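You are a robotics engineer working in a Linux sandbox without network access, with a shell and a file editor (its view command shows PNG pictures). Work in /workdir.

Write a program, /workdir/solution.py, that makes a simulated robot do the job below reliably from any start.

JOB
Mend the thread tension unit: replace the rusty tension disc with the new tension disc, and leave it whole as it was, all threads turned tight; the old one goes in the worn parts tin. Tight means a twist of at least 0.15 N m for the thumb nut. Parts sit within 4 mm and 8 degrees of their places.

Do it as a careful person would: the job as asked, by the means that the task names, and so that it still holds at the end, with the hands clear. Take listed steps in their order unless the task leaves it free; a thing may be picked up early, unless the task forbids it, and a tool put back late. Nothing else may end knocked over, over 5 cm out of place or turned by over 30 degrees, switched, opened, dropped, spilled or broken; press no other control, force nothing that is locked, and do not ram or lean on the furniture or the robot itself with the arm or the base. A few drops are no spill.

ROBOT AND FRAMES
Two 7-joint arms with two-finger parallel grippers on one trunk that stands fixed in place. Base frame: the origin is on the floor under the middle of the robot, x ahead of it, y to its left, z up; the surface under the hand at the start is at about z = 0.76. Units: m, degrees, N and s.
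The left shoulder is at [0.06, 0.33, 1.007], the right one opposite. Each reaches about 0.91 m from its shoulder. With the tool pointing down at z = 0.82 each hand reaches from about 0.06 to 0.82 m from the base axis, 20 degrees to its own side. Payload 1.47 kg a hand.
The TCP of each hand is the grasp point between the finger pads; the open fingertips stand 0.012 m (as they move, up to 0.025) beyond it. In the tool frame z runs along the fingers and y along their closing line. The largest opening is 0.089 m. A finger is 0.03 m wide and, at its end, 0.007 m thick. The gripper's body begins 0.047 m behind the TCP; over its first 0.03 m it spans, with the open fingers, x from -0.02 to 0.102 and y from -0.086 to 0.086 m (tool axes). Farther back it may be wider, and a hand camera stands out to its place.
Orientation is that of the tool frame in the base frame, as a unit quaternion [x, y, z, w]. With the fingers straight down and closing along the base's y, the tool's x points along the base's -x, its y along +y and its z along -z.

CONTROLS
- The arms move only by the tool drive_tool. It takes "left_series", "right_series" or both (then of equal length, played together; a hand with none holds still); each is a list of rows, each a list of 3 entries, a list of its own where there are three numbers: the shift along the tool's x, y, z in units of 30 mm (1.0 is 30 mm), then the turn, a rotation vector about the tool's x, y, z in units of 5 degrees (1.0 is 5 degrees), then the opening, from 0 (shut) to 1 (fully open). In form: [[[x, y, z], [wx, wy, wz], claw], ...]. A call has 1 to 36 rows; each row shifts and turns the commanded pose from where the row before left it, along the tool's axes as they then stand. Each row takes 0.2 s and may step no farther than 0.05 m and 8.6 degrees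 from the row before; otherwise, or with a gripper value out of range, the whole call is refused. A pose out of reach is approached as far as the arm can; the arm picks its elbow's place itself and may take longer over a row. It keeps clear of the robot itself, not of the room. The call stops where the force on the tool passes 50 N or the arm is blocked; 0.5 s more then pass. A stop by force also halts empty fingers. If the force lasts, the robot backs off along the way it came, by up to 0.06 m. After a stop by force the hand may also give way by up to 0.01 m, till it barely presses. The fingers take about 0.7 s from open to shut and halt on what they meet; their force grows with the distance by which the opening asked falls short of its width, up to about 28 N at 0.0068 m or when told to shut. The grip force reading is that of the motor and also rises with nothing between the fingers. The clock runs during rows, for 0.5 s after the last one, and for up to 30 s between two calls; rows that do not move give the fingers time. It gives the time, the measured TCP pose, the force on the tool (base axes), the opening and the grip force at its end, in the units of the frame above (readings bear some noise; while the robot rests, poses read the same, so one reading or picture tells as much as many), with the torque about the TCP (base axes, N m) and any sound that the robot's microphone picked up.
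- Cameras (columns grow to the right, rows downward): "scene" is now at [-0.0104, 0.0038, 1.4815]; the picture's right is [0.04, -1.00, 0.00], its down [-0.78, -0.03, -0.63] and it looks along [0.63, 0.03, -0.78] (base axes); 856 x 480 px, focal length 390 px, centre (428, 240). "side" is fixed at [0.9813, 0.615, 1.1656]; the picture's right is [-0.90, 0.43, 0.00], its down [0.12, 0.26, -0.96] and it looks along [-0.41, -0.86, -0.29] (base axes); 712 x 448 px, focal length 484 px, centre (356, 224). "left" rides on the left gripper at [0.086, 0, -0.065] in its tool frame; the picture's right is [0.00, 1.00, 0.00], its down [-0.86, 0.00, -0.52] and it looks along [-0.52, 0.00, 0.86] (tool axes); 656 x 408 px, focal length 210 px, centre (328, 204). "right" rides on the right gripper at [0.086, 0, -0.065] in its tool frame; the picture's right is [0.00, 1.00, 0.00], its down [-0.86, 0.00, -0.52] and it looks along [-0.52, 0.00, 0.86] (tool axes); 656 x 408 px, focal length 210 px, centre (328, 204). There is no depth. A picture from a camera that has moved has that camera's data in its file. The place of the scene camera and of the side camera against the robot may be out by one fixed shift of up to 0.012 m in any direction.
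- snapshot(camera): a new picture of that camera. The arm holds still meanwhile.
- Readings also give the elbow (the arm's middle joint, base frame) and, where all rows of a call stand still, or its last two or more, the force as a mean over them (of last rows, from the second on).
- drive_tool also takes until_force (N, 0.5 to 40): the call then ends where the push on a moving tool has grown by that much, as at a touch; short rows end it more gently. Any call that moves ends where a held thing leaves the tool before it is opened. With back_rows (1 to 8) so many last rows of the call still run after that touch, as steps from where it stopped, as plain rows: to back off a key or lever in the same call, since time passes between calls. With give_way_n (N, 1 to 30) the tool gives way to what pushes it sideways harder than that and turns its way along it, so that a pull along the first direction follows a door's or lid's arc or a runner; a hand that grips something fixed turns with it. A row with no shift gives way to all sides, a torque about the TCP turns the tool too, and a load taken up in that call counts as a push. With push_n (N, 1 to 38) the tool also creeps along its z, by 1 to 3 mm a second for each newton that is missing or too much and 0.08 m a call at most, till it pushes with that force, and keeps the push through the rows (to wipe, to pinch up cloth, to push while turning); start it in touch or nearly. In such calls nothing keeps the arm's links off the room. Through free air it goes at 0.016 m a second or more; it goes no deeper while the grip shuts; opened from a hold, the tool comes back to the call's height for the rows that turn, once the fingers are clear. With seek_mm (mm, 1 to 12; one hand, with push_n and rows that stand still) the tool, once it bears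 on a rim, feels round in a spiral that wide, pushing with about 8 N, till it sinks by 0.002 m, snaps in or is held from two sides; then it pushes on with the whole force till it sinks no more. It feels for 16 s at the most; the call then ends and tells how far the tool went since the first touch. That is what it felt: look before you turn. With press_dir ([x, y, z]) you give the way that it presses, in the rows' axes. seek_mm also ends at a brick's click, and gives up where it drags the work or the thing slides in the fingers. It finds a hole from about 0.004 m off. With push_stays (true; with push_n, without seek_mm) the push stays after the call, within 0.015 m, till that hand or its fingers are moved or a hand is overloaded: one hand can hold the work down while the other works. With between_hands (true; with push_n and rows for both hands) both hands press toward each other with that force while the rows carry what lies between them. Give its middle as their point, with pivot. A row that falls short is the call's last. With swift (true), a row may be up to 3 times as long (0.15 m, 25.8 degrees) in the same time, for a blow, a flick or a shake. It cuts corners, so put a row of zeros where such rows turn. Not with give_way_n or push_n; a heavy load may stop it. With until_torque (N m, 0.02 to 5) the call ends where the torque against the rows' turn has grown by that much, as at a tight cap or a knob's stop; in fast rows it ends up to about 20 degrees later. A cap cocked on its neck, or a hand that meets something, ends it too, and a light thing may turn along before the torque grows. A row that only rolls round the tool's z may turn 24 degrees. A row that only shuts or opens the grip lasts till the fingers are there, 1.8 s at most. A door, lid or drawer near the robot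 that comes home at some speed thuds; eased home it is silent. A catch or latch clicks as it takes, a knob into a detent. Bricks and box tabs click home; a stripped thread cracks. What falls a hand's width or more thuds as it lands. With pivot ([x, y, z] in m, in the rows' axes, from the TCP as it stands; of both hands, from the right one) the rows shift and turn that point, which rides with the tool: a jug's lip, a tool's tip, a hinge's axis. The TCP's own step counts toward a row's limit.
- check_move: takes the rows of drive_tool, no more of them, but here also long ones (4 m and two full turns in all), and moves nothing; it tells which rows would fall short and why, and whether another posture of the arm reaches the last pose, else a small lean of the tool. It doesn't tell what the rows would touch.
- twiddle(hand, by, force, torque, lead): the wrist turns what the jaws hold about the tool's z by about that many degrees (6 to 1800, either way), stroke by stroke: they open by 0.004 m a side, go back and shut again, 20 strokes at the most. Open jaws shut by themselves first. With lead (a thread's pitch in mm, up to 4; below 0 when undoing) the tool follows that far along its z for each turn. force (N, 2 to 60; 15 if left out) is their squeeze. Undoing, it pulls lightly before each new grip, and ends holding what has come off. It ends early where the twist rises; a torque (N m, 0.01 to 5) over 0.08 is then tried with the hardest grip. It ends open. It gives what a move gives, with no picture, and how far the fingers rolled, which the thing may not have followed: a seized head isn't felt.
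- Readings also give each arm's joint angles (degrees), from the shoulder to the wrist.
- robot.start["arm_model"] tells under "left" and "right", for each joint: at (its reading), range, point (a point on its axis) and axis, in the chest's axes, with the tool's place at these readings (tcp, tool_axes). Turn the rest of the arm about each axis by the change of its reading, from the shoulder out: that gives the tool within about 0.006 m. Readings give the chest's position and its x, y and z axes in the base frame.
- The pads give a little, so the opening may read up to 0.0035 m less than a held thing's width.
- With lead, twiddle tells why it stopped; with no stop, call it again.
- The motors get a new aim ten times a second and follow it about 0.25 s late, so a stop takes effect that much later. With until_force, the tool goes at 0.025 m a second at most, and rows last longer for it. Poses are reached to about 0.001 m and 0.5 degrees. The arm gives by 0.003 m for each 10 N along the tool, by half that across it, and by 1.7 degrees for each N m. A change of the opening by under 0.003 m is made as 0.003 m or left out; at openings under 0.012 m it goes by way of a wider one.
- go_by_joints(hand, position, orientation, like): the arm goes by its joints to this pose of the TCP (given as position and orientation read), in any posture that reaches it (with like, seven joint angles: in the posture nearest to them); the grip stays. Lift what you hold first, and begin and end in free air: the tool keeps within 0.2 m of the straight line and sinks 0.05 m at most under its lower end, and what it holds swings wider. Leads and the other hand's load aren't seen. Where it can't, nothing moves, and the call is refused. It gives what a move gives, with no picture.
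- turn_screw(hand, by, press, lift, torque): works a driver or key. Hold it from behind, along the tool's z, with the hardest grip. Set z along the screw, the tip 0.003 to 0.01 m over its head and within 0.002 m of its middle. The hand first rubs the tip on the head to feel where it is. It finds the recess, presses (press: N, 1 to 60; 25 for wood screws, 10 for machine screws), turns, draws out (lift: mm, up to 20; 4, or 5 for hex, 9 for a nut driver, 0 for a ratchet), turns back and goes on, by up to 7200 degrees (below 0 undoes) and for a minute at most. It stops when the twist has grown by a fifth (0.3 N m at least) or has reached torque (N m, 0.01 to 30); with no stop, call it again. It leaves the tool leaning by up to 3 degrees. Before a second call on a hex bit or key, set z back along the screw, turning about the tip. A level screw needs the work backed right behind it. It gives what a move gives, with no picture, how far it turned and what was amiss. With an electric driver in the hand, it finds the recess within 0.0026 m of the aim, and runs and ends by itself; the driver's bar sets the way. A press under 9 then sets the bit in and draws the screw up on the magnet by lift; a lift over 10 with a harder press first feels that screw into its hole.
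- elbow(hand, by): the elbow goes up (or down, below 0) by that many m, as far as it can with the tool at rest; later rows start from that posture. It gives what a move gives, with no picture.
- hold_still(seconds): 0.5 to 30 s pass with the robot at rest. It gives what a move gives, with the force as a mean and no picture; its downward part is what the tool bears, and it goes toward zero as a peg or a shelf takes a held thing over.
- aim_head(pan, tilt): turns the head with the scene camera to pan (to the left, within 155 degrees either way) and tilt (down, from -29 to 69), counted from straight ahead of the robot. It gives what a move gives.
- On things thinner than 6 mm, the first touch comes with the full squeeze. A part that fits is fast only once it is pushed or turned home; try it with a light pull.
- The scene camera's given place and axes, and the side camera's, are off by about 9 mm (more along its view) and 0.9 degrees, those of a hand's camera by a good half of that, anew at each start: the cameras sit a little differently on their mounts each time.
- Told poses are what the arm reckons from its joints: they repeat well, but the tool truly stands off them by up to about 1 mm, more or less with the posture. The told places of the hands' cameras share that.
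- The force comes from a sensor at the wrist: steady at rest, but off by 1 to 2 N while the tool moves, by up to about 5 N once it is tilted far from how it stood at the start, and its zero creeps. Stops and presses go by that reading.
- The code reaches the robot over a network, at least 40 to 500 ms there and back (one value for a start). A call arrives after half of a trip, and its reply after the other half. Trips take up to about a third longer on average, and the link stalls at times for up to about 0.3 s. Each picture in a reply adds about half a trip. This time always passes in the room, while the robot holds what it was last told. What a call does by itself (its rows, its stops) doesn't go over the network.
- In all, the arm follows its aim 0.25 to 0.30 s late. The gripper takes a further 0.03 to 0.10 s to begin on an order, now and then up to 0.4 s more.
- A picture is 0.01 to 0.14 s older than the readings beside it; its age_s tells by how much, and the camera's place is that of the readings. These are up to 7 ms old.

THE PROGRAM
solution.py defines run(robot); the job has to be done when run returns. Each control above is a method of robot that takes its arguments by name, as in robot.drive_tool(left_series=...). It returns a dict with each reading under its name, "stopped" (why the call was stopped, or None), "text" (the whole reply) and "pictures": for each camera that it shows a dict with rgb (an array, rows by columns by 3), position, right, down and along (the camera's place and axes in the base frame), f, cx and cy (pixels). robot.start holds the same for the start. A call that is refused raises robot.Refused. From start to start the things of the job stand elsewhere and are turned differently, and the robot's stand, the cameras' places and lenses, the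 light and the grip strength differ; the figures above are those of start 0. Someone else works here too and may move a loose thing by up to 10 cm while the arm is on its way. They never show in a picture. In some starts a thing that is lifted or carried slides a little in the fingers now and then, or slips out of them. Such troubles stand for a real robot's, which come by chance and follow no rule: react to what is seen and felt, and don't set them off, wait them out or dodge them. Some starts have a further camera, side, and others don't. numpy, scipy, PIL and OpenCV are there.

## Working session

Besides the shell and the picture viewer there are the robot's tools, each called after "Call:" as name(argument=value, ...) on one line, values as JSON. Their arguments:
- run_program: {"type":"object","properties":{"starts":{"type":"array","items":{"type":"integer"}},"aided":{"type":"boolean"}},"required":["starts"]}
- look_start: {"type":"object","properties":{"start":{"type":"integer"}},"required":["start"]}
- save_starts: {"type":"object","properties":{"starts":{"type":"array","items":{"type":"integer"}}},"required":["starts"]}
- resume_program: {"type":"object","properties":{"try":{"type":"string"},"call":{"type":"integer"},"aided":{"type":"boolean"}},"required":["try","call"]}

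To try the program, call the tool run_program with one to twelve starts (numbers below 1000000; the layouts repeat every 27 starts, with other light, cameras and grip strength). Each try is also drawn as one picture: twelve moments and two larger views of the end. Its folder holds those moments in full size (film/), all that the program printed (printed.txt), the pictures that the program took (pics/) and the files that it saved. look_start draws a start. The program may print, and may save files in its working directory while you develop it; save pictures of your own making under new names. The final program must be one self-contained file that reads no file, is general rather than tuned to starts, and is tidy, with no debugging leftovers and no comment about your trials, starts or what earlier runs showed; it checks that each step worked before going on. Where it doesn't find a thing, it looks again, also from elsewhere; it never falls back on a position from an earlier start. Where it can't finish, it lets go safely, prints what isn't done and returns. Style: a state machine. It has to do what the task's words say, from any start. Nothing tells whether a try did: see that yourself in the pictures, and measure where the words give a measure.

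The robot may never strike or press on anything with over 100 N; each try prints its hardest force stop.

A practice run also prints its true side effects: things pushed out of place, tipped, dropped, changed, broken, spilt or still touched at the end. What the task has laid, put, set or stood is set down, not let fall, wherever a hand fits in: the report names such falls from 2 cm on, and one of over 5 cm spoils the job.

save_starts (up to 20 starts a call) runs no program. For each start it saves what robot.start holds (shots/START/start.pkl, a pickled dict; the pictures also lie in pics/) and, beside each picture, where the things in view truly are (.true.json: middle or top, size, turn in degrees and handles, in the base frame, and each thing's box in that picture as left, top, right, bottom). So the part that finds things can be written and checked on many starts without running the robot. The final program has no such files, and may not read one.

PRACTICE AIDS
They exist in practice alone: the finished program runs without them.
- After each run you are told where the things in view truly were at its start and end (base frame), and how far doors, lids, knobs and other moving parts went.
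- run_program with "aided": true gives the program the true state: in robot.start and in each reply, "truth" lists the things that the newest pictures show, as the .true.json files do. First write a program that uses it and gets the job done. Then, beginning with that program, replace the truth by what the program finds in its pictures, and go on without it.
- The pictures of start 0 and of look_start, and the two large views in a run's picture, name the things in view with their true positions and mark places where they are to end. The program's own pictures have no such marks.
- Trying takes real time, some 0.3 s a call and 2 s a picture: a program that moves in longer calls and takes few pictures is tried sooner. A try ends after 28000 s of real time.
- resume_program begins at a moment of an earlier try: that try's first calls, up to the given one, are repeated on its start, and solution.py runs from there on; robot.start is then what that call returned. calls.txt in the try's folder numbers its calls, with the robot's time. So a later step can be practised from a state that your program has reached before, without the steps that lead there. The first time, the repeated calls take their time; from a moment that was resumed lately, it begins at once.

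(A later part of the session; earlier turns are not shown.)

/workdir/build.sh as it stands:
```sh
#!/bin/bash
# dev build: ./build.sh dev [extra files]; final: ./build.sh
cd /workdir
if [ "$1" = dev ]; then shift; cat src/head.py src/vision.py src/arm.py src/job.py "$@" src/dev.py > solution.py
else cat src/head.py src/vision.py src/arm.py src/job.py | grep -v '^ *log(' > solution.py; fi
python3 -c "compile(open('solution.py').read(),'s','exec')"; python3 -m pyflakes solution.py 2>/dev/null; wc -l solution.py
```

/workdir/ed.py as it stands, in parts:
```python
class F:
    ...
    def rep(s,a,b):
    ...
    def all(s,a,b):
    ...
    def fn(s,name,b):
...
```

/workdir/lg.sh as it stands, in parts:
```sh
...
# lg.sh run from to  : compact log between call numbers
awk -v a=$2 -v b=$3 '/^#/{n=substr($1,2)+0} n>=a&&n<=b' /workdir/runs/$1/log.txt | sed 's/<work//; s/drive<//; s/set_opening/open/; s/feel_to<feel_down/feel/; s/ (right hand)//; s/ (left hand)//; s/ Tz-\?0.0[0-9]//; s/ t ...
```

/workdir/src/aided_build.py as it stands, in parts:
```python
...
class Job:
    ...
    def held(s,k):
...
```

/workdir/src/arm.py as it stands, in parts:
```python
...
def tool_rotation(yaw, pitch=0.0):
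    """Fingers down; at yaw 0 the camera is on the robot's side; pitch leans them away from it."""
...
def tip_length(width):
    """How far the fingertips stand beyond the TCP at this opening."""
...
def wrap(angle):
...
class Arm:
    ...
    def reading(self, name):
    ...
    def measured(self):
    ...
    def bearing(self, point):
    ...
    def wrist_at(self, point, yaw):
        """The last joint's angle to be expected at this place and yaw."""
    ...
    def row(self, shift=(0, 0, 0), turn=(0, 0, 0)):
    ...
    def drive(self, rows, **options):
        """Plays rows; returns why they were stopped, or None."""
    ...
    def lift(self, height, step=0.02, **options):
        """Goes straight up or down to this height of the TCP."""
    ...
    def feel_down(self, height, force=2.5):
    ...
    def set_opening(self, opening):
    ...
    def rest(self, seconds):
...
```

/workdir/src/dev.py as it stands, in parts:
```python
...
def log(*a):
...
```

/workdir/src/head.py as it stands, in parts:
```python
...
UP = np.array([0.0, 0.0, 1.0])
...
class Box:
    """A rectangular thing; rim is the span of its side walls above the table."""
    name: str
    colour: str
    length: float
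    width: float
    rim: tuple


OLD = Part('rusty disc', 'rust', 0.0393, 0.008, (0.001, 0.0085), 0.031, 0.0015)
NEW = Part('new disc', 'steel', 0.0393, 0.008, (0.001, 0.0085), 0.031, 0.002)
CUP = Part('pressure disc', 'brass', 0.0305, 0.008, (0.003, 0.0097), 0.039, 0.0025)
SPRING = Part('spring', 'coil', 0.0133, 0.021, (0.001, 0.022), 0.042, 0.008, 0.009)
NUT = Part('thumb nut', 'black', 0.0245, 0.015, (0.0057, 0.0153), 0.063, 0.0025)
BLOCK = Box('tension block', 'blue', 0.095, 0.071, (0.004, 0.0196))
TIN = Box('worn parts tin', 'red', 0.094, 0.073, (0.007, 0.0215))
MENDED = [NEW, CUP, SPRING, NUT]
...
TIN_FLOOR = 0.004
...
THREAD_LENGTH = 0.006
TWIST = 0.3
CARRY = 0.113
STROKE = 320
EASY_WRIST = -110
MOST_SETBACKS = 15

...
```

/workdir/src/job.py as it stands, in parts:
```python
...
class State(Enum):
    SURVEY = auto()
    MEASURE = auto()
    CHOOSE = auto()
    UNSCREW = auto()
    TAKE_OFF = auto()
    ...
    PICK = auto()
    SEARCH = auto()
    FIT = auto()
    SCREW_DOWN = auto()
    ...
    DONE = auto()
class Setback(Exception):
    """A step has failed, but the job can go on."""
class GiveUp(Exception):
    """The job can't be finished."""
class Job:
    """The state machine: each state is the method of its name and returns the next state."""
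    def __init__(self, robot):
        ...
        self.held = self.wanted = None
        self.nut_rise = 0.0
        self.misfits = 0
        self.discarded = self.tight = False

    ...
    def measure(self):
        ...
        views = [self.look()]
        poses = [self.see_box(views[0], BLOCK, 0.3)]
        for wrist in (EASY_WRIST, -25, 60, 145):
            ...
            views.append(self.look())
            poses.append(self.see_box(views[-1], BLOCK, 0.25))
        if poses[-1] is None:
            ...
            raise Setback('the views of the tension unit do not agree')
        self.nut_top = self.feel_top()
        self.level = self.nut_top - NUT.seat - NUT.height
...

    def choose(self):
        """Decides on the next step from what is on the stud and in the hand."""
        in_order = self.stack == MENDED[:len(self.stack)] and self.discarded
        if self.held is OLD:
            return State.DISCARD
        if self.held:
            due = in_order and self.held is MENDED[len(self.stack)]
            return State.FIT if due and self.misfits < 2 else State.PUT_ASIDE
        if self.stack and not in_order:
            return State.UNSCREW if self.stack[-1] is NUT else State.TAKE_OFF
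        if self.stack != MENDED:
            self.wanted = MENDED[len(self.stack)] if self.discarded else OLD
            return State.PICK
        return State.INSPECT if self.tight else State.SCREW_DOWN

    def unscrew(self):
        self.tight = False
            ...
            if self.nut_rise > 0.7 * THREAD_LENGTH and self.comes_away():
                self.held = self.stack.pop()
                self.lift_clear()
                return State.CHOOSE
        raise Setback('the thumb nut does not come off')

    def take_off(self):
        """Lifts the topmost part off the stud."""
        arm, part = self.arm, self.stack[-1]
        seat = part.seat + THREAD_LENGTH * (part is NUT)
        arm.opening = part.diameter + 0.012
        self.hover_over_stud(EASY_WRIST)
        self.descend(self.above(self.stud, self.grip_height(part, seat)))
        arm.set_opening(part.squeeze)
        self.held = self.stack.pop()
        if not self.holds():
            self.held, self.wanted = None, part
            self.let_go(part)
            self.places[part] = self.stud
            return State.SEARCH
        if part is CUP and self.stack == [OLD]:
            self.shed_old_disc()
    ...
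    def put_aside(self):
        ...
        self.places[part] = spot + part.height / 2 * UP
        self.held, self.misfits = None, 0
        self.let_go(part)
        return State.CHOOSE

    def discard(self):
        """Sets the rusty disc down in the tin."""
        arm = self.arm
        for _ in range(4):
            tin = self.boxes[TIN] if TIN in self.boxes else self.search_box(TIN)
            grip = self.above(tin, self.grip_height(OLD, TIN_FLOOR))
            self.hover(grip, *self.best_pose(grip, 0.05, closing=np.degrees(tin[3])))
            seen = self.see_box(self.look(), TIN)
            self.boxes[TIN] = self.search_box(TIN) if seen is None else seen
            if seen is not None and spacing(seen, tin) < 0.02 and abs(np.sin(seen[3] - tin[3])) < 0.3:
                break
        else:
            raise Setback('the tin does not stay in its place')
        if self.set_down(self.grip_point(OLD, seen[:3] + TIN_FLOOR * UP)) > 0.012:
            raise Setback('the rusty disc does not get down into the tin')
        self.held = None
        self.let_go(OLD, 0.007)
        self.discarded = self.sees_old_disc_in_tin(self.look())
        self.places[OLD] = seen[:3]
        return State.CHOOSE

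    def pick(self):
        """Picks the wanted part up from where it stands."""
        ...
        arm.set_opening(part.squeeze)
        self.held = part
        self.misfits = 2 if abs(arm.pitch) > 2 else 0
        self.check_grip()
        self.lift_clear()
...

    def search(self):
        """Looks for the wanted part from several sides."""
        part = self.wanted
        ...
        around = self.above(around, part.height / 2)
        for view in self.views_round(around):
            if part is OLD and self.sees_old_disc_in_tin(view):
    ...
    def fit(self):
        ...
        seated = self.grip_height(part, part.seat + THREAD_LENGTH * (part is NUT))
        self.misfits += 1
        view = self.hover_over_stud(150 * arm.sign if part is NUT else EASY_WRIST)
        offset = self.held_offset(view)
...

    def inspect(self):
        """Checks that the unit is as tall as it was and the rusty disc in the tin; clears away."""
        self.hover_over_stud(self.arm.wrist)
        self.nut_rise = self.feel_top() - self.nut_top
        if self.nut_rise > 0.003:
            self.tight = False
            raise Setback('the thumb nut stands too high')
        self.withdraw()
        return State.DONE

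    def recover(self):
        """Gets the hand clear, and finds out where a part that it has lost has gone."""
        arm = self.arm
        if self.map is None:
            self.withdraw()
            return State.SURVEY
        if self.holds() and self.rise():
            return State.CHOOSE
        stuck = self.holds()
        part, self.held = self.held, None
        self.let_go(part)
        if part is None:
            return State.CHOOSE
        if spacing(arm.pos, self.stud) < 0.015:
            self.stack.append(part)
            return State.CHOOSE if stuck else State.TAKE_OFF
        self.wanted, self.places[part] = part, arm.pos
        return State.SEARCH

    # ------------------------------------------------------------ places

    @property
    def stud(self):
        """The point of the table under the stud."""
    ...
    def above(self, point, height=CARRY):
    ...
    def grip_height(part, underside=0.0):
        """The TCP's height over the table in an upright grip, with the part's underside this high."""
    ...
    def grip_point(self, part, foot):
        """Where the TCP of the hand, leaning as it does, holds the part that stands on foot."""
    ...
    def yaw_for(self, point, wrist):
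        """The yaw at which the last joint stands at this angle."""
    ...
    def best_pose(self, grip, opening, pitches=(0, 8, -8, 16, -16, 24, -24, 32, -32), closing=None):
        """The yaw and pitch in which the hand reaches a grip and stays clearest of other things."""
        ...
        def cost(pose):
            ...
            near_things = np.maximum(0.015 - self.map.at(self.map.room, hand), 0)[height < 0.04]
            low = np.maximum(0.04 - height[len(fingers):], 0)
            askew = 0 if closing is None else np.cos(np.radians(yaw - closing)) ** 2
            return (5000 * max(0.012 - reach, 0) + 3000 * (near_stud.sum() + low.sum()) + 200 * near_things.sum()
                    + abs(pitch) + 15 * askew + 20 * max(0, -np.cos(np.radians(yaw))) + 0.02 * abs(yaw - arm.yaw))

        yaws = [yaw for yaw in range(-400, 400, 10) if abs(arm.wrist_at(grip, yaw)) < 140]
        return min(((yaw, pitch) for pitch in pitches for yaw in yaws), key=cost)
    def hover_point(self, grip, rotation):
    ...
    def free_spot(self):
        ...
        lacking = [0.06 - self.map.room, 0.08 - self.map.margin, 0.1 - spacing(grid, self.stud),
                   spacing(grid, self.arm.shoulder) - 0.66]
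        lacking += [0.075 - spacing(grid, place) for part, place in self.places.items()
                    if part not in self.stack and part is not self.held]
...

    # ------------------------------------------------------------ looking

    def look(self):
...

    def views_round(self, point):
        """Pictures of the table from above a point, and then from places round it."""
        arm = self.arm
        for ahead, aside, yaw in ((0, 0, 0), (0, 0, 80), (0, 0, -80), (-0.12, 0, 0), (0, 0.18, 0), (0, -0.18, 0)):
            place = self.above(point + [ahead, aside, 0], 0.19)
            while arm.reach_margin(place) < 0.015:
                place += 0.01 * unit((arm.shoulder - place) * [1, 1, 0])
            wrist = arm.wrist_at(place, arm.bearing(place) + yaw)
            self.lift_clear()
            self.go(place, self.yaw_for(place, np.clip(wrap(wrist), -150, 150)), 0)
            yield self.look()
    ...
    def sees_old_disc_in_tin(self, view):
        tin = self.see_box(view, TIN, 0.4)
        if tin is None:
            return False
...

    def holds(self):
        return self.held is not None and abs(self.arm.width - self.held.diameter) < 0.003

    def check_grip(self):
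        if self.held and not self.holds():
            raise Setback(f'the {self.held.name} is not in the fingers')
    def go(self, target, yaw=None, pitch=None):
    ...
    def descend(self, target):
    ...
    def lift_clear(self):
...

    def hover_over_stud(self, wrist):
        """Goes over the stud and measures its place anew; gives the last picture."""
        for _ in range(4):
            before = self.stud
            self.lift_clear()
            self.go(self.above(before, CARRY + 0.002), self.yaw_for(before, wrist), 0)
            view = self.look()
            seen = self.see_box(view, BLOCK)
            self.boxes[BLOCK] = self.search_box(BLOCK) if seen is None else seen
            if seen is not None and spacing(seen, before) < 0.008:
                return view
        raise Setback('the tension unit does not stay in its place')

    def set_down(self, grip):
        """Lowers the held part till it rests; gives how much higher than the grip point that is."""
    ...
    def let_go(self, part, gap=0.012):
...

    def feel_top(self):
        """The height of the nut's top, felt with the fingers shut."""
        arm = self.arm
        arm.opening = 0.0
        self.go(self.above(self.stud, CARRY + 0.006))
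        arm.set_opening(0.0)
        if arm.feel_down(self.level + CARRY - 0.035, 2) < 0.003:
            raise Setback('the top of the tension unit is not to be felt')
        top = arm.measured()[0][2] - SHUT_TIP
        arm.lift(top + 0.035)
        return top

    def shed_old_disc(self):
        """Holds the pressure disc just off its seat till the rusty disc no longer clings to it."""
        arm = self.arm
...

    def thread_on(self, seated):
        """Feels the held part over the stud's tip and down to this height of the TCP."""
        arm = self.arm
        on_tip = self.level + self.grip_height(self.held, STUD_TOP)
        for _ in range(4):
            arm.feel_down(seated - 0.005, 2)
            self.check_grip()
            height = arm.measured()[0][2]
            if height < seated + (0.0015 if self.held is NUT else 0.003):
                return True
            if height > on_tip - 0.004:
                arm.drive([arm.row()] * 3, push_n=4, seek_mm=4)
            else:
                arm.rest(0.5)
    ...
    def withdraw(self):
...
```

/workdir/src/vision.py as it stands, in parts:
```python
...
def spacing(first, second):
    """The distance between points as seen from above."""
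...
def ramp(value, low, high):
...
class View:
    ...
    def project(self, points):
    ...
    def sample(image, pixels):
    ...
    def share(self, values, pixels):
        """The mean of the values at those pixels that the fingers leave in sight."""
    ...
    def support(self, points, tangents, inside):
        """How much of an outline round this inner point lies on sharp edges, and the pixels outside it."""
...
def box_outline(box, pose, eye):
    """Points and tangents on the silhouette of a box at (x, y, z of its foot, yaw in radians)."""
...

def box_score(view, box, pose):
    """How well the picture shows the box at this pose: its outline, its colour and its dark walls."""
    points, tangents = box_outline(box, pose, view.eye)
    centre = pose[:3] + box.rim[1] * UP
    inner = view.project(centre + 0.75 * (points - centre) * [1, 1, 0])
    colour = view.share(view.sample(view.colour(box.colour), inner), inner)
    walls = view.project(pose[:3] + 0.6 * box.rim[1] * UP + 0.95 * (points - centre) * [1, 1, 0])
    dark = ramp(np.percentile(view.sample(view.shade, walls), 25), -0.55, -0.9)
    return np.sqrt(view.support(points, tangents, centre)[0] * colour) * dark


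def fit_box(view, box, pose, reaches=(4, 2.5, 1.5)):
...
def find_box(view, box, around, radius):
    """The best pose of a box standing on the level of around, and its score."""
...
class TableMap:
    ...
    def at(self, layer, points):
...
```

```bash
cd /workdir; grep -n "fit\b" runs/017_start20/log.txt | head -1; grep "thread_on\|held \|held_off" runs/017_start20/log.txt | sed 's/<work//; s/drive<//; s/ (right hand)//; s/ (left hand)//' | cut -c1-250 | head -60
```

```text
112:#100 182s drive<move<go<hover_over_stud<fit l [558.8, -28.0, 876.1] ln-0.0,0.1 yw35 j-110 F[-0.1, 0.2, -0.1] Tz0.00 w39.6/28  new[559, -29, 853] y116 t1
   held new disc [-0.0005] 0.5755713289006892
#103 185s feel_to<feel_down<thread_on<fit l [559.2, -28.3, 853.5] ln-0.1,0.2 yw35 j-110 F[-0.2, 0.3, 0.2] Tz0.00 w39.6/28 STOP 5: force new[559, -29, 831] y116 t1
#104 186s feel_to<feel_down<thread_on<fit l [559.4, -27.9, 853.0] ln-0.1,0.2 yw35 j-110 F[-0.3, 0.4, -0.3] Tz0.00 w39.6/28 STOP 2: force new[559, -29, 830] y116 t1
#105 187s rest<thread_on<fit l [559.4, -27.9, 853.0] ln-0.1,0.2 yw35 j-110 F[-0.3, 0.8, -0.3] Tz0.00 w39.6/28  
#106 188s move<thread_on<fit l [558.8, -27.9, 853.3] ln-0.1,0.2 yw35 j-110 F[0.4, 0.6, 0.0] Tz0.00 w39.6/27  new[558, -29, 830] y116 t1
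#107 190s feel_to<feel_down<thread_on<fit l [558.9, -28.0, 841.0] ln-0.1,0.2 yw35 j-110 F[0.0, 0.4, 0.4] Tz0.00 w39.6/28 STOP 6: force new[558, -29, 818] y116 t1
#108 191s feel_to<feel_down<thread_on<fit l [558.9, -28.0, 841.0] ln-0.1,0.2 yw35 j-110 F[-0.1, 0.3, 0.3] Tz0.00 w39.6/29 STOP 3: force 
#109 192s feel_to<feel_down<thread_on<fit l [559.0, -28.0, 841.0] ln-0.1,0.2 yw35 j-110 F[-0.1, 0.3, 0.5] Tz0.00 w39.6/28 STOP 2: force new[559, -29, 818] y116 t1
#110 194s rest<thread_on<fit l [559.0, -28.0, 841.0] ln-0.1,0.2 yw35 j-110 F[-0.2, 0.3, 0.3] Tz0.00 w39.6/28  
#111 195s move<thread_on<fit l [559.0, -28.0, 841.0] ln-0.1,0.2 yw35 j-110 F[-0.1, 0.2, 0.2] Tz0.01 w39.6/27  
#112 196s feel_to<feel_down<thread_on<fit l [559.1, -28.0, 841.0] ln-0.1,0.2 yw35 j-110 F[-0.2, 0.2, 0.3] Tz0.00 w39.6/28 STOP 3: force 
#113 197s feel_to<feel_down<thread_on<fit l [559.1, -28.0, 841.0] ln-0.1,0.2 yw35 j-110 F[-0.3, 0.2, 0.4] Tz0.00 w39.6/28 STOP 2: force 
#114 198s rest<thread_on<fit l [559.1, -28.0, 841.0] ln-0.1,0.2 yw35 j-110 F[-0.2, 0.1, 0.2] Tz0.00 w39.6/28  
#115 199s move<thread_on<fit l [558.1, -27.3, 841.2] ln0.5,-0.3 yw35 j-110 F[0.6, 0.7, 0.7] Tz0.01 w39.6/27  new[558, -28, 818] y116 t0
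#116 200s feel_to<feel_down<thread_on<fit l [558.3, -27.5, 841.2] ln0.4,-0.4 yw35 j-110 F[0.2, 0.8, 0.6] Tz0.01 w39.6/28 STOP 2: force 
#117 201s feel_to<feel_down<thread_on<fit l [558.3, -27.5, 841.2] ln0.4,-0.4 yw35 j-110 F[-0.1, 0.5, 0.5] Tz0.00 w39.6/28 STOP 2: force 
#118 202s rest<thread_on<fit l [558.3, -27.5, 841.2] ln0.4,-0.4 yw35 j-110 F[-0.3, 0.5, 0.4] Tz0.00 w39.6/28  new[558, -29, 818] y116 t0
#119 204s move<thread_on<fit l [558.6, -27.6, 841.3] ln-0.0,0.1 yw35 j-110 F[-0.2, 0.0, -0.2] Tz0.01 w39.6/28  
#120 205s feel_to<feel_down<thread_on<fit l [559.0, -28.0, 841.0] ln-0.1,0.2 yw35 j-110 F[-0.3, 0.4, 0.5] Tz0.01 w39.6/28 STOP 3: force new[559, -29, 818] y116 t1
   held new disc [-0.0005] 0.5336690425130004
#125 211s feel_to<feel_down<thread_on<fit l [558.3, -28.2, 853.8] ln0.3,-0.2 yw34 j-110 F[0.0, 0.3, 0.1] Tz0.00 w39.6/28 STOP 5: force new[558, -29, 831] y115 t0
#126 212s feel_to<feel_down<thread_on<fit l [558.5, -27.5, 852.9] ln0.3,-0.2 yw34 j-110 F[0.5, 0.7, -0.2] Tz0.00 w39.6/28 STOP 2: force new[558, -28, 830] y115 t0
#127 213s rest<thread_on<fit l [558.3, -28.1, 853.9] ln0.3,-0.3 yw34 j-110 F[0.0, 0.5, 0.5] Tz0.00 w39.6/28  new[558, -29, 831] y115 t0
#128 214s move<thread_on<fit l [558.3, -28.1, 853.8] ln0.3,-0.2 yw34 j-110 F[-0.1, 0.3, 0.4] Tz0.00 w39.6/28  
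#129 216s feel_to<feel_down<thread_on<fit l [558.7, -27.9, 841.1] ln0.3,-0.2 yw34 j-110 F[-0.1, 0.7, 0.6] Tz0.00 w39.6/28 STOP 6: force new[558, -29, 818] y115 t0
#130 217s feel_to<feel_down<thread_on<fit l [558.7, -27.9, 841.1] ln0.3,-0.2 yw34 j-110 F[-0.3, 0.4, 0.6] Tz0.00 w39.6/28 STOP 2: force 
#131 218s feel_to<feel_down<thread_on<fit l [558.7, -27.9, 841.1] ln0.3,-0.2 yw34 j-110 F[-0.4, 0.3, 0.6] Tz0.00 w39.6/28 STOP 2: force 
#132 220s rest<thread_on<fit l [558.7, -27.9, 841.1] ln0.3,-0.2 yw34 j-110 F[-0.4, 0.2, 0.4] Tz0.00 w39.6/27  
#133 220s move<thread_on<fit l [558.8, -27.9, 841.3] ln-0.2,0.3 yw34 j-110 F[-0.3, 0.2, 0.0] Tz0.01 w39.6/28  new[558, -29, 819] y115 t1
#134 222s feel_to<feel_down<thread_on<fit l [558.9, -28.1, 841.1] ln-0.3,0.3 yw34 j-110 F[-0.3, 0.4, 0.6] Tz0.01 w39.6/28 STOP 2: force new[558, -29, 818] y115 t1
#135 223s feel_to<feel_down<thread_on<fit l [558.8, -28.0, 841.1] ln-0.3,0.3 yw34 j-110 F[-0.4, 0.3, 0.8] Tz0.00 w39.6/28 STOP 2: force 
#136 224s rest<thread_on<fit l [558.9, -28.1, 841.1] ln-0.2,0.3 yw34 j-110 F[-0.4, 0.3, 0.4] Tz0.01 w39.6/28  
#137 225s move<thread_on<fit l [558.9, -28.1, 841.1] ln-0.2,0.3 yw34 j-110 F[-0.4, 0.3, 0.3] Tz0.00 w39.6/28  
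#138 226s feel_to<feel_down<thread_on<fit l [558.8, -28.1, 841.1] ln-0.1,0.2 yw34 j-110 F[-0.3, 0.5, 0.6] Tz0.00 w39.6/27 STOP 3: force new[559, -29, 818] y115 t1
#139 227s feel_to<feel_down<thread_on<fit l [558.8, -28.0, 841.1] ln-0.1,0.2 yw34 j-110 F[-0.1, 0.5, 0.7] Tz0.01 w39.6/27 STOP 2: force new[558, -29, 818] y115 t1
#140 228s rest<thread_on<fit l [558.8, -28.1, 841.1] ln-0.1,0.2 yw34 j-110 F[-0.3, 0.5, 0.6] Tz0.01 w39.6/27  
#141 230s move<thread_on<fit l [558.3, -27.6, 841.1] ln0.1,-0.2 yw34 j-110 F[0.3, 0.0, 0.7] Tz0.00 w39.6/28  new[558, -28, 818] y115 t0
#142 231s feel_to<feel_down<thread_on<fit l [558.6, -27.8, 841.1] ln0.1,-0.2 yw34 j-110 F[-0.1, 0.7, 0.5] Tz0.00 w39.6/28 STOP 2: force new[558, -29, 818] y115 t0
   held new disc [-0.0004] 0.6013463103051846
#159 256s feel_to<feel_down<thread_on<fit l [558.4, -28.2, 853.5] ln0.1,0.0 yw31 j-112 F[0.0, 0.5, 0.2] Tz0.00 w39.6/28 STOP 5: force new[558, -29, 831] y112 t0
#160 257s feel_to<feel_down<thread_on<fit l [558.9, -28.1, 853.2] ln0.1,0.0 yw31 j-112 F[-0.3, 0.5, 0.6] Tz0.00 w39.6/28 STOP 2: force 
#161 258s rest<thread_on<fit l [558.6, -27.7, 853.1] ln0.1,0.0 yw31 j-112 F[-0.2, 0.2, 0.0] Tz0.00 w39.6/28  new[558, -29, 830] y112 t0
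#162 259s move<thread_on<fit l [558.6, -27.7, 853.1] ln0.1,0.0 yw31 j-112 F[-0.2, 0.2, 0.0] Tz0.01 w39.6/28  
#163 261s feel_to<feel_down<thread_on<fit l [558.6, -27.8, 841.0] ln0.1,0.0 yw31 j-112 F[0.1, 0.8, 0.6] Tz0.01 w39.6/28 STOP 6: force new[558, -29, 818] y112 t1
#164 262s feel_to<feel_down<thread_on<fit l [558.6, -27.8, 841.0] ln0.1,0.0 yw31 j-112 F[-0.3, 0.7, 0.8] Tz0.01 w39.6/28 STOP 3: force 
#165 263s feel_to<feel_down<thread_on<fit l [558.6, -27.8, 841.0] ln0.1,0.0 yw31 j-112 F[-0.3, 0.4, 0.8] Tz0.01 w39.6/27 STOP 2: force 
#166 264s rest<thread_on<fit l [558.6, -27.8, 841.0] ln0.1,0.0 yw31 j-112 F[-0.3, 0.4, 0.4] Tz0.01 w39.6/28  
#167 265s move<thread_on<fit l [558.7, -27.8, 841.0] ln0.1,0.0 yw31 j-112 F[-0.3, 0.4, 0.4] Tz0.01 w39.6/28  
#168 266s feel_to<feel_down<thread_on<fit l [558.6, -27.8, 841.0] ln0.1,0.0 yw31 j-112 F[-0.4, 0.4, 0.8] Tz0.00 w39.6/28 STOP 3: force 
#169 268s feel_to<feel_down<thread_on<fit l [558.7, -27.8, 841.0] ln0.1,0.0 yw31 j-111 F[-0.4, 0.5, 0.8] Tz0.01 w39.6/28 STOP 2: force 
#170 269s rest<thread_on<fit l [558.2, -27.4, 841.0] ln0.2,0.1 yw31 j-111 F[1.2, 0.7, 0.4] Tz0.01 w39.6/28  new[558, -28, 818] y112 t1
#171 270s move<thread_on<fit l [558.3, -27.4, 841.0] ln0.1,-0.1 yw31 j-111 F[0.4, 0.9, 0.7] Tz0.01 w39.6/27  
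#172 271s feel_to<feel_down<thread_on<fit l [558.4, -27.6, 841.0] ln0.1,-0.1 yw31 j-111 F[0.1, 0.6, 0.6] Tz0.01 w39.6/28 STOP 3: force new[558, -29, 818] y112 t1
#173 272s feel_to<feel_down<thread_on<fit l [558.4, -27.6, 841.0] ln0.1,-0.1 yw31 j-111 F[0.0, 0.5, 0.7] Tz0.01 w39.6/28 STOP 2: force 
#174 273s rest<thread_on<fit l [558.4, -27.6, 841.0] ln0.1,-0.1 yw31 j-111 F[-0.3, 0.5, 0.5] Tz0.01 w39.6/28  
#175 274s move<thread_on<fit l [558.4, -27.6, 841.0] ln0.1,-0.1 yw31 j-111 F[-0.3, 0.4, 0.4] Tz0.01 w39.6/28  
#176 275s feel_to<feel_down<thread_on<fit l [558.5, -27.6, 841.0] ln0.1,-0.1 yw31 j-111 F[-0.2, 0.4, 0.6] Tz0.00 w39.6/28 STOP 2: force 
   held new disc [-0.0004] 0.5695583583471096
#181 282s feel_to<feel_down<thread_on<fit l [558.7, -28.1, 853.6] ln-0.4,0.0 yw32 j-110 F[0.0, 0.7, 0.1] Tz0.01 w39.6/27 STOP 5: force new[558, -29, 831] y113 t0
#182 283s feel_to<feel_down<thread_on<fit l [558.7, -28.7, 853.9] ln-0.3,-0.1 yw32 j-110 F[-0.3, 0.5, 1.1] Tz0.01 w39.6/28 STOP 2: force new[558, -30, 831] y113 t0
```

```bash
cd /workdir; cat > e1.py <<'EOF'
from ed import F
h=F('head')
h.rep('''    """A rectangular thing; rim is the span of its side walls above the table."""
    name: str
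    colour: str
    length: float
    width: float
    rim: tuple
''','''    """A rectangular thing; rim is the span of its side walls above the table."""
    name: str
    colour: str
    length: float
    width: float
    rim: tuple
    hollow: bool = False
''')
h.rep("(0.007, 0.0215))","(0.007, 0.0215), hollow=True)")
h.rep("CARRY = 0.113\n","CARRY = 0.113\nBERTH = 0.13\nPROBE_OPENING = 0.011\n")
v=F('vision')
v.fn('box_score','''
def box_score(view, box, pose):
    """How well the picture shows the box at this pose; a hollow one is dark along its walls."""
    points, tangents = box_outline(box, pose, view.eye)
    centre = pose[:3] + box.rim[1] * UP
    inner = view.project(centre + 0.75 * (points - centre) * [1, 1, 0])
    colour = view.share(view.sample(view.colour(box.colour), inner), inner)
    walls = view.project(pose[:3] + 0.6 * box.rim[1] * UP + 0.95 * (points - centre) * [1, 1, 0])
    dark = ramp(np.percentile(view.sample(view.shade, walls), 25), -0.55, -0.9) if box.hollow else 1
    return np.sqrt(view.support(points, tangents, centre)[0] * colour) * dark
''')
j=F('job')
j.rep("    SEARCH = auto()\n","    PROBE = auto()\n    SEARCH = auto()\n")
j.all('nut_rise','top_rise')
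j.rep("        self.misfits = 0\n        self.discarded","        self.fit_tries = 0\n        self.discarded")
j.fn('choose','''
    def choose(self):
        """Decides on the next step from what is on the stud and in the hand."""
        in_order = self.stack == MENDED[:len(self.stack)] and self.discarded
        if self.held is OLD:
            return State.DISCARD
        if self.held:
            due = in_order and self.held is MENDED[len(self.stack)]
            return State.FIT if due and self.fit_tries else State.PUT_ASIDE
        if self.stack and not in_order:
            return State.UNSCREW if self.stack[-1] is NUT else State.TAKE_OFF
        if self.stack != MENDED:
            self.wanted = MENDED[len(self.stack)] if self.discarded else OLD
            return State.PICK
        return State.INSPECT if self.tight else State.SCREW_DOWN
''')
j.rep('''                self.held = self.stack.pop()
                self.lift_clear()
                return State.CHOOSE
        raise Setback('the thumb nut does not come off')''','''                self.held, self.top_rise = self.stack.pop(), 0.0
                self.lift_clear()
                return State.CHOOSE
        raise Setback('the thumb nut does not come off')''')
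j.fn('take_off','''
    def take_off(self):
        """Lifts the topmost part off the stud."""
        arm, part = self.arm, self.stack[-1]
        arm.opening = part.diameter + 0.012
        self.hover_over_stud(EASY_WRIST)
        self.descend(self.above(self.stud, self.grip_height(part, part.seat + self.top_rise)))
        arm.set_opening(part.squeeze)
        self.held, self.top_rise, self.fit_tries = self.stack.pop(), 0.0, 2
        self.check_grip()
        if part is CUP and self.stack == [OLD]:
            self.shed_old_disc()
        self.lift_clear()
        return State.CHOOSE
''')
j.rep("        self.held, self.misfits = None, 0\n","        self.held = None\n")
j.fn('discard','''
    def discard(self):
        """Sets the rusty disc down in the tin."""
        arm = self.arm
        for _ in range(4):
            tin = self.boxes.pop(TIN) if TIN in self.boxes else self.search_box(TIN, self.stud)
            grip = self.above(tin, self.grip_height(OLD, TIN_FLOOR))
            self.hover(grip, *self.best_pose(grip, 0.05, closing=np.degrees(tin[3])))
            seen = self.see_box(self.look(), TIN, tin)
            self.boxes[TIN] = self.search_box(TIN, tin) if seen is None else seen
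            if seen is not None and spacing(seen, tin) < 0.02 and abs(np.sin(seen[3] - tin[3])) < 0.3:
                break
        else:
            raise Setback('the tin does not stay in its place')
        if self.set_down(self.grip_point(OLD, seen[:3] + TIN_FLOOR * UP)) > 0.012:
            raise Setback('the rusty disc does not get down into the tin')
        self.held, self.wanted = None, OLD
        self.let_go(OLD, 0.007)
        self.discarded = self.sees_old_disc_in_tin(self.look())
        self.places[OLD] = seen[:3]
        return State.CHOOSE if self.discarded else State.SEARCH
''')
j.rep('''        self.held = part
        self.misfits = 2 if abs(arm.pitch) > 2 else 0
''','''        self.held, self.fit_tries = part, 2 if abs(arm.pitch) < 2 else 0
''')
j.rep('''    def search(self):
''','''    def probe(self):
        """Feels whether the wanted part is on the stud, and how far above its seat."""
        part = self.wanted
        self.hover_over_stud(self.arm.wrist)
        rise = self.feel_top() - self.level - part.seat - part.height
        log('   rise', part.name, rise)
        if rise < -0.7 * part.height:
            return State.SEARCH
        self.stack.append(part)
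        self.top_rise = rise if rise > 0.002 else 0.0
        return State.TAKE_OFF if self.top_rise else State.CHOOSE

    def search(self):
''')
j.rep("        self.misfits += 1\n","        self.fit_tries -= 1\n")
j.fn('inspect','''
    def inspect(self):
        """Checks that the unit is as tall as it was, and clears away."""
        self.hover_over_stud(self.arm.wrist)
        self.top_rise = self.feel_top() - self.nut_top
        if self.top_rise > 0.002:
            self.tight = False
            raise Setback('the thumb nut stands too high')
        self.withdraw()
        return State.DONE
''')
j.fn('recover','''
    def recover(self):
        """Gets the hand clear, and goes after a part that it has lost."""
        arm = self.arm
        if self.map is None:
            self.withdraw()
            return State.SURVEY
        arm.rest(0.5)
        if self.holds() and self.rise():
            return State.CHOOSE
        stuck = self.holds()
        part, self.held = self.held, None
        self.let_go(part)
        if part is None:
            return State.CHOOSE
        if stuck and spacing(arm.pos, self.stud) < 0.015:
            self.stack.append(part)
            return State.CHOOSE
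        self.wanted, self.places[part] = part, arm.pos
        return State.PROBE if self.passed_stud else State.SEARCH
''')
j.rep("        return State.PROBE if self.passed_stud else State.SEARCH","        return State.PROBE if spacing(arm.pos, self.stud) < 0.08 else State.SEARCH")
j.rep('''            low = np.maximum(0.04 - height[len(fingers):], 0)
''','''            low = np.maximum(0.04 - height[len(fingers):], 0)
            near_tall = np.maximum(0.04 - self.map.at(self.map.berth, hand), 0)
''')
j.rep('''            return (5000 * max(0.012 - reach, 0) + 3000 * (near_stud.sum() + low.sum()) + 200 * near_things.sum()
                    + abs(pitch) + 15 * askew + 20 * max(0, -np.cos(np.radians(yaw))) + 0.02 * abs(yaw - arm.yaw))
''','''            return (5000 * max(0.012 - reach, 0) + 3000 * (near_stud.sum() + low.sum())
                    + 200 * near_things.sum() + 50 * near_tall.sum() + abs(pitch) + 15 * askew
                    + 20 * max(0, -np.cos(np.radians(yaw))) + 0.02 * abs(yaw - arm.yaw))
''')
j.rep('''                   spacing(grid, self.arm.shoulder) - 0.66]
''','''                   spacing(grid, self.arm.shoulder) - 0.66, (BERTH - self.map.berth) / 2]
''')
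j.rep('''    # ------------------------------------------------------------ looking
''','''    def open_spot(self, *ends):
        """The place nearest the way between the ends at which the hand can turn all round."""
        grid = self.map.grid
        reach = spacing(grid, self.arm.shoulder)
        spots = np.vstack([self.stud, grid[(self.map.berth > BERTH) & (reach > 0.3) & (reach < 0.68)]])
        return spots[sum(spacing(spots, end) for end in ends).argmin()]

    # ------------------------------------------------------------ looking
''')
j.fn('views_round','''
    def views_round(self, point):
        """Pictures of the table from above a point, and then from places round it."""
        arm = self.arm
        for ahead, aside, yaw in ((0, 0, 0), (0, 0, 80), (0, 0, -80), (-0.12, 0, 0), (0, 0.18, 0), (0, -0.18, 0)):
            place = self.above(self.open_spot(point[:3] + [ahead, aside, 0]), 0.19)
            wrist = arm.wrist_at(place, arm.bearing(place) + yaw)
            self.travel(place, self.yaw_for(place, np.clip(wrap(wrist), -150, 150)))
            yield self.look()
''')
j.fn('see_box','''
    def see_box(self, view, box, around, radius=0.14, least=0.45):
        pose, score = find_box(view, box, self.above(around, 0), radius)
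        log('   box', box.name, pose, score)
        return pose if score > least else None
''')
j.fn('search_box','''
    def search_box(self, box, around):
        for view in self.views_round(around):
            pose = self.see_box(view, box, around, 0.45)
            if pose is not None:
                return pose
        raise GiveUp(f'the {box.name} is nowhere to be seen')
''')
j.rep("self.see_box(views[0], BLOCK, 0.3)","self.see_box(views[0], BLOCK, self.stud, least=0.3)")
j.rep("self.see_box(views[-1], BLOCK, 0.25)","self.see_box(views[-1], BLOCK, self.stud, least=0.25)")
j.rep("        tin = self.see_box(view, TIN, 0.4)\n","        tin = self.see_box(view, TIN, self.boxes.get(TIN, self.arm.pos), least=0.35)\n")
j.fn('holds','''
    def holds(self):
        arm = self.arm
        return bool(self.held) and abs(arm.width - self.held.diameter) < 0.003 and arm.reading('gripper_force') > 6
''')
j.fn('hover','''
    def travel(self, target, yaw, pitch=0):
        """Goes to a pose over the things on the table; a long turn is made away from tall ones."""
        arm = self.arm
        self.lift_clear()
        if self.map and abs(yaw - arm.yaw) > 30:
            spot = np.append(self.open_spot(arm.pos, target, (arm.pos + target) / 2)[:2], max(arm.pos[2], target[2]))
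            half = (self.yaw_for(spot, -160), self.yaw_for(spot, 160))
            self.go(spot, np.clip(arm.yaw, min(half), max(half)), 0)
            self.go(spot, np.clip(yaw, min(half), max(half)), 0)
        self.go(target, yaw, pitch)

    def hover(self, grip, yaw, pitch):
        self.travel(self.hover_point(grip, tool_rotation(yaw, pitch)), yaw, pitch)
''')
j.fn('hover_over_stud','''
    def hover_over_stud(self, wrist):
        """Goes over the stud and measures its place anew; gives the last picture."""
        for _ in range(4):
            before = self.stud
            self.travel(self.above(before, CARRY + 0.002), self.yaw_for(before, np.clip(wrist, -150, 150)))
            view = self.look()
            seen = self.see_box(view, BLOCK, before)
            self.boxes[BLOCK] = self.search_box(BLOCK, before) if seen is None else seen
            if seen is not None and spacing(seen, before) < 0.008:
                return view
        raise Setback('the tension unit does not stay in its place')
''')
j.fn('feel_top','''
    def feel_top(self):
        """The height of the topmost part on the stud, felt with a fingertip on each side of the stud."""
        arm = self.arm
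        arm.opening = PROBE_OPENING
        self.go(self.above(self.stud, CARRY + 0.006))
        arm.set_opening(PROBE_OPENING)
        tips = tip_length(PROBE_OPENING)
        if arm.feel_down(self.level + OLD.seat + tips - 0.005, 2) < 0.0015:
            raise Setback('the tension unit is not to be felt')
        top = arm.measured()[0][2] - tips
        arm.lift(self.level + CARRY)
        return top
''')
j.fn('thread_on','''
    def thread_on(self, seated):
        """Feels the held part over the stud; tells whether it comes to rest at this height of the TCP."""
        arm = self.arm
        for _ in range(5):
            rests = arm.feel_down(seated - 0.007, 2) > 0.002
            self.check_grip()
            if arm.measured()[0][2] < seated + (0.0015 if self.held is NUT else 0.003):
                return rests
            arm.drive([arm.row()] * 3, push_n=4, seek_mm=4)
            self.check_grip()
        return False
''')
EOF
python3 e1.py && ./build.sh dev; grep -n "seek" runs/013_start*/log.txt | head -5 | cut -c1-300; grep -h "thread_on" runs/017_start*/log.txt | grep -v "feel_to\|rest<\|move<" | head -8 | cut -c1-330
```

```text
1274 solution.py
#336 483s drive<thread_on<fit<work r [577.9, -60.2, 826.4] ln0.5,0.4 yw-56 j-111 F[0.2, -0.5, 0.3] Tz-0.01 w32.0/28 the right tool went since the first touch: [-0.0006, -0.0006, -0.0204] STOP 3 (right hand): it sank and bears again, or is held from two sides cup[579, -62, 803] y-116 t1
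#160 261s drive<thread_on<fit<work r [730.1, -165.1, 856.7] ln0.1,-0.3 yw18 j-162 F[-0.3, -0.6, 0.7] Tz-0.01 w24.8/28 the right tool went since the first touch: [0.0007, 0.0005, 0.0001] STOP 3 (right hand): it sank and bears again, or is held from two sides nut[730, -165, 836] y3 t0
#139 228s drive<thread_on<fit<work l [678.3, 69.0, 849.0] ln0.3,0.0 yw56 j-110 F[-0.2, -0.1, 0.7] Tz0.00 w30.8/28 the left tool went since the first touch: [-0.0006, 0.0, -0.0125] stops so far: 1, the hardest at 50 N STOP 3 (left hand): it sank and bears again, or is held from two sides cup[679, 70, 823] y-51 t0
#158 251s drive<thread_on<fit<work l [678.9, 69.4, 849.0] ln-0.6,-0.3 yw55 j-110 F[-0.5, -0.4, 0.6] Tz0.00 w30.8/27 the left tool went since the first touch: [-0.0001, -0.0007, -0.013] stops so far: 1, the hardest at 50 N STOP 3 (left hand): it sank and bears again, or is held from two sides cup[679, 70, 823] y-51 t1
#229 346s drive<thread_on<fit<work l [678.3, 70.2, 857.6] ln-0.3,-0.0 yw-49 j136 F[-0.8, -0.5, 1.2] Tz0.02 w24.8/28 the left tool went since the first touch: [-0.0004, 0.0022, -0.0036] stops so far: 1, the hardest at 50 N STOP 3 (left hand): it sank and bears again, or is held from two sides nut[679, 70, 836] y-92 t0
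#157 242s drive<thread_on<fit<work r [609.6, -140.9, 855.0] ln-0.6,0.1 yw30 j-154 F[0.3, 0.3, 0.6] Tz-0.03 w25.2/28 the right tool went since the first touch: [-0.0016, -0.0013, -0.0038] STOP 3 (right hand): it sank and bears again, or is held from two sides blk[609, -141, 796] y-61 t0 cup[609, -141, 803] y-56 t0 nut[609, -141, 
#148 248s drive<thread_on<fit<work r [617.2, -69.8, 826.4] ln-0.0,-0.3 yw-66 j-111 F[-0.5, 0.0, 0.8] Tz0.00 w31.7/28 the right tool went since the first touch: [-0.0022, 0.0023, -0.0336] STOP 3 (right hand): it sank and bears again, or is held from two sides cup[617, -71, 803] y3 t0
#173 288s drive<thread_on<fit<work r [709.5, -168.2, 857.7] ln0.7,0.3 yw-29 j-148 F[1.9, 0.8, -0.3] Tz0.02 w24.8/28 the right tool went since the first touch: [-0.0007, -0.0002, 0.0003] STOP 3 (right hand): it sank and bears again, or is held from two sides nut[709, -168, 837] y17 t1
```

```bash
cd /workdir; cat > e2.py <<'EOF'
from ed import F
j=F('job')
j.fn('travel','''
    def travel(self, target, yaw, pitch=0):
        """Goes to a pose over the things on the table; a long turn is made away from tall ones."""
        arm = self.arm
        self.lift_clear()
        way = np.linspace(arm.pos, target, 5)
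        cramped = (self.map.at(self.map.berth, way) < BERTH) & (spacing(way, self.stud) > 0.01)
        if cramped.any() and abs(yaw - arm.yaw) > 30:
            spot = np.append(self.open_spot(arm.pos, target)[:2], way[:, 2].max())
            span = sorted(self.yaw_for(spot, wrist) for wrist in (-160, 160))
            self.go(spot, np.clip(arm.yaw, *span), 0)
            self.go(spot, np.clip(yaw, *span), 0)
        self.go(target, yaw, pitch)
''')
j.fn('recover','''
    def recover(self):
        """Gets the hand clear, and goes after a part that may have left its place."""
        arm = self.arm
        if self.map is None:
            self.withdraw()
            return State.SURVEY
        arm.rest(0.5)
        if self.holds() and self.rise():
            return State.CHOOSE
        stuck = self.holds() and spacing(arm.pos, self.stud) < 0.015
        near_stud = spacing(arm.pos, self.stud) < 0.08
        part, self.held = self.held, None
        if stuck:
            self.stack.append(part)
            self.top_rise = self.rise_in_grip(part)
        elif not part and near_stud and self.stack:
            part = self.stack.pop()
        self.let_go(part)
        if stuck or not part:
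            return State.CHOOSE
        self.wanted, self.places[part] = part, arm.pos
        return State.PROBE if near_stud else State.SEARCH
''')
j.rep("self.top_rise = arm.measured()[0][2] - self.level - self.grip_height(NUT, NUT.seat)","self.top_rise = self.rise_in_grip(NUT)")
j.rep('''    def grip_point(self, part, foot):''','''    def rise_in_grip(self, part):
        """How far above its seat the hand holds the part."""
        return self.arm.measured()[0][2] - self.level - self.grip_height(part, part.seat)

    def grip_point(self, part, foot):''')
j.rep('''        self.top_rise = rise if rise > 0.002 else 0.0
        return State.TAKE_OFF if self.top_rise else State.CHOOSE
''','''        self.top_rise = rise if rise > 0.002 else 0.0
        perched = rise > (0.8 * THREAD_LENGTH if part is NUT else 0.002)
        return State.TAKE_OFF if perched else State.CHOOSE
''')
EOF
python3 e2.py; cat > src/probe_test.py <<'EOF'

_let_go=Job.let_go
def _lg(self,part,gap=0.012):
    _let_go(self,part,gap)
    if self.held is None and part in (NEW,CUP,SPRING,OLD) and (part is OLD or self.stack and self.stack[-1] is part) and self.discarded==(part is not OLD):
        keep=self.arm.pos.copy(),self.arm.yaw,self.arm.pitch
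        self.hover_over_stud(self.arm.wrist)
        log('   PROBE',[p.name for p in self.stack],self.feel_top()-self.level, self.level)
        self.arm.opening=0.05
        self.travel(*keep)
Job.let_go=_lg
EOF
./build.sh dev src/probe_test.py
```

```text
1295 solution.py
```

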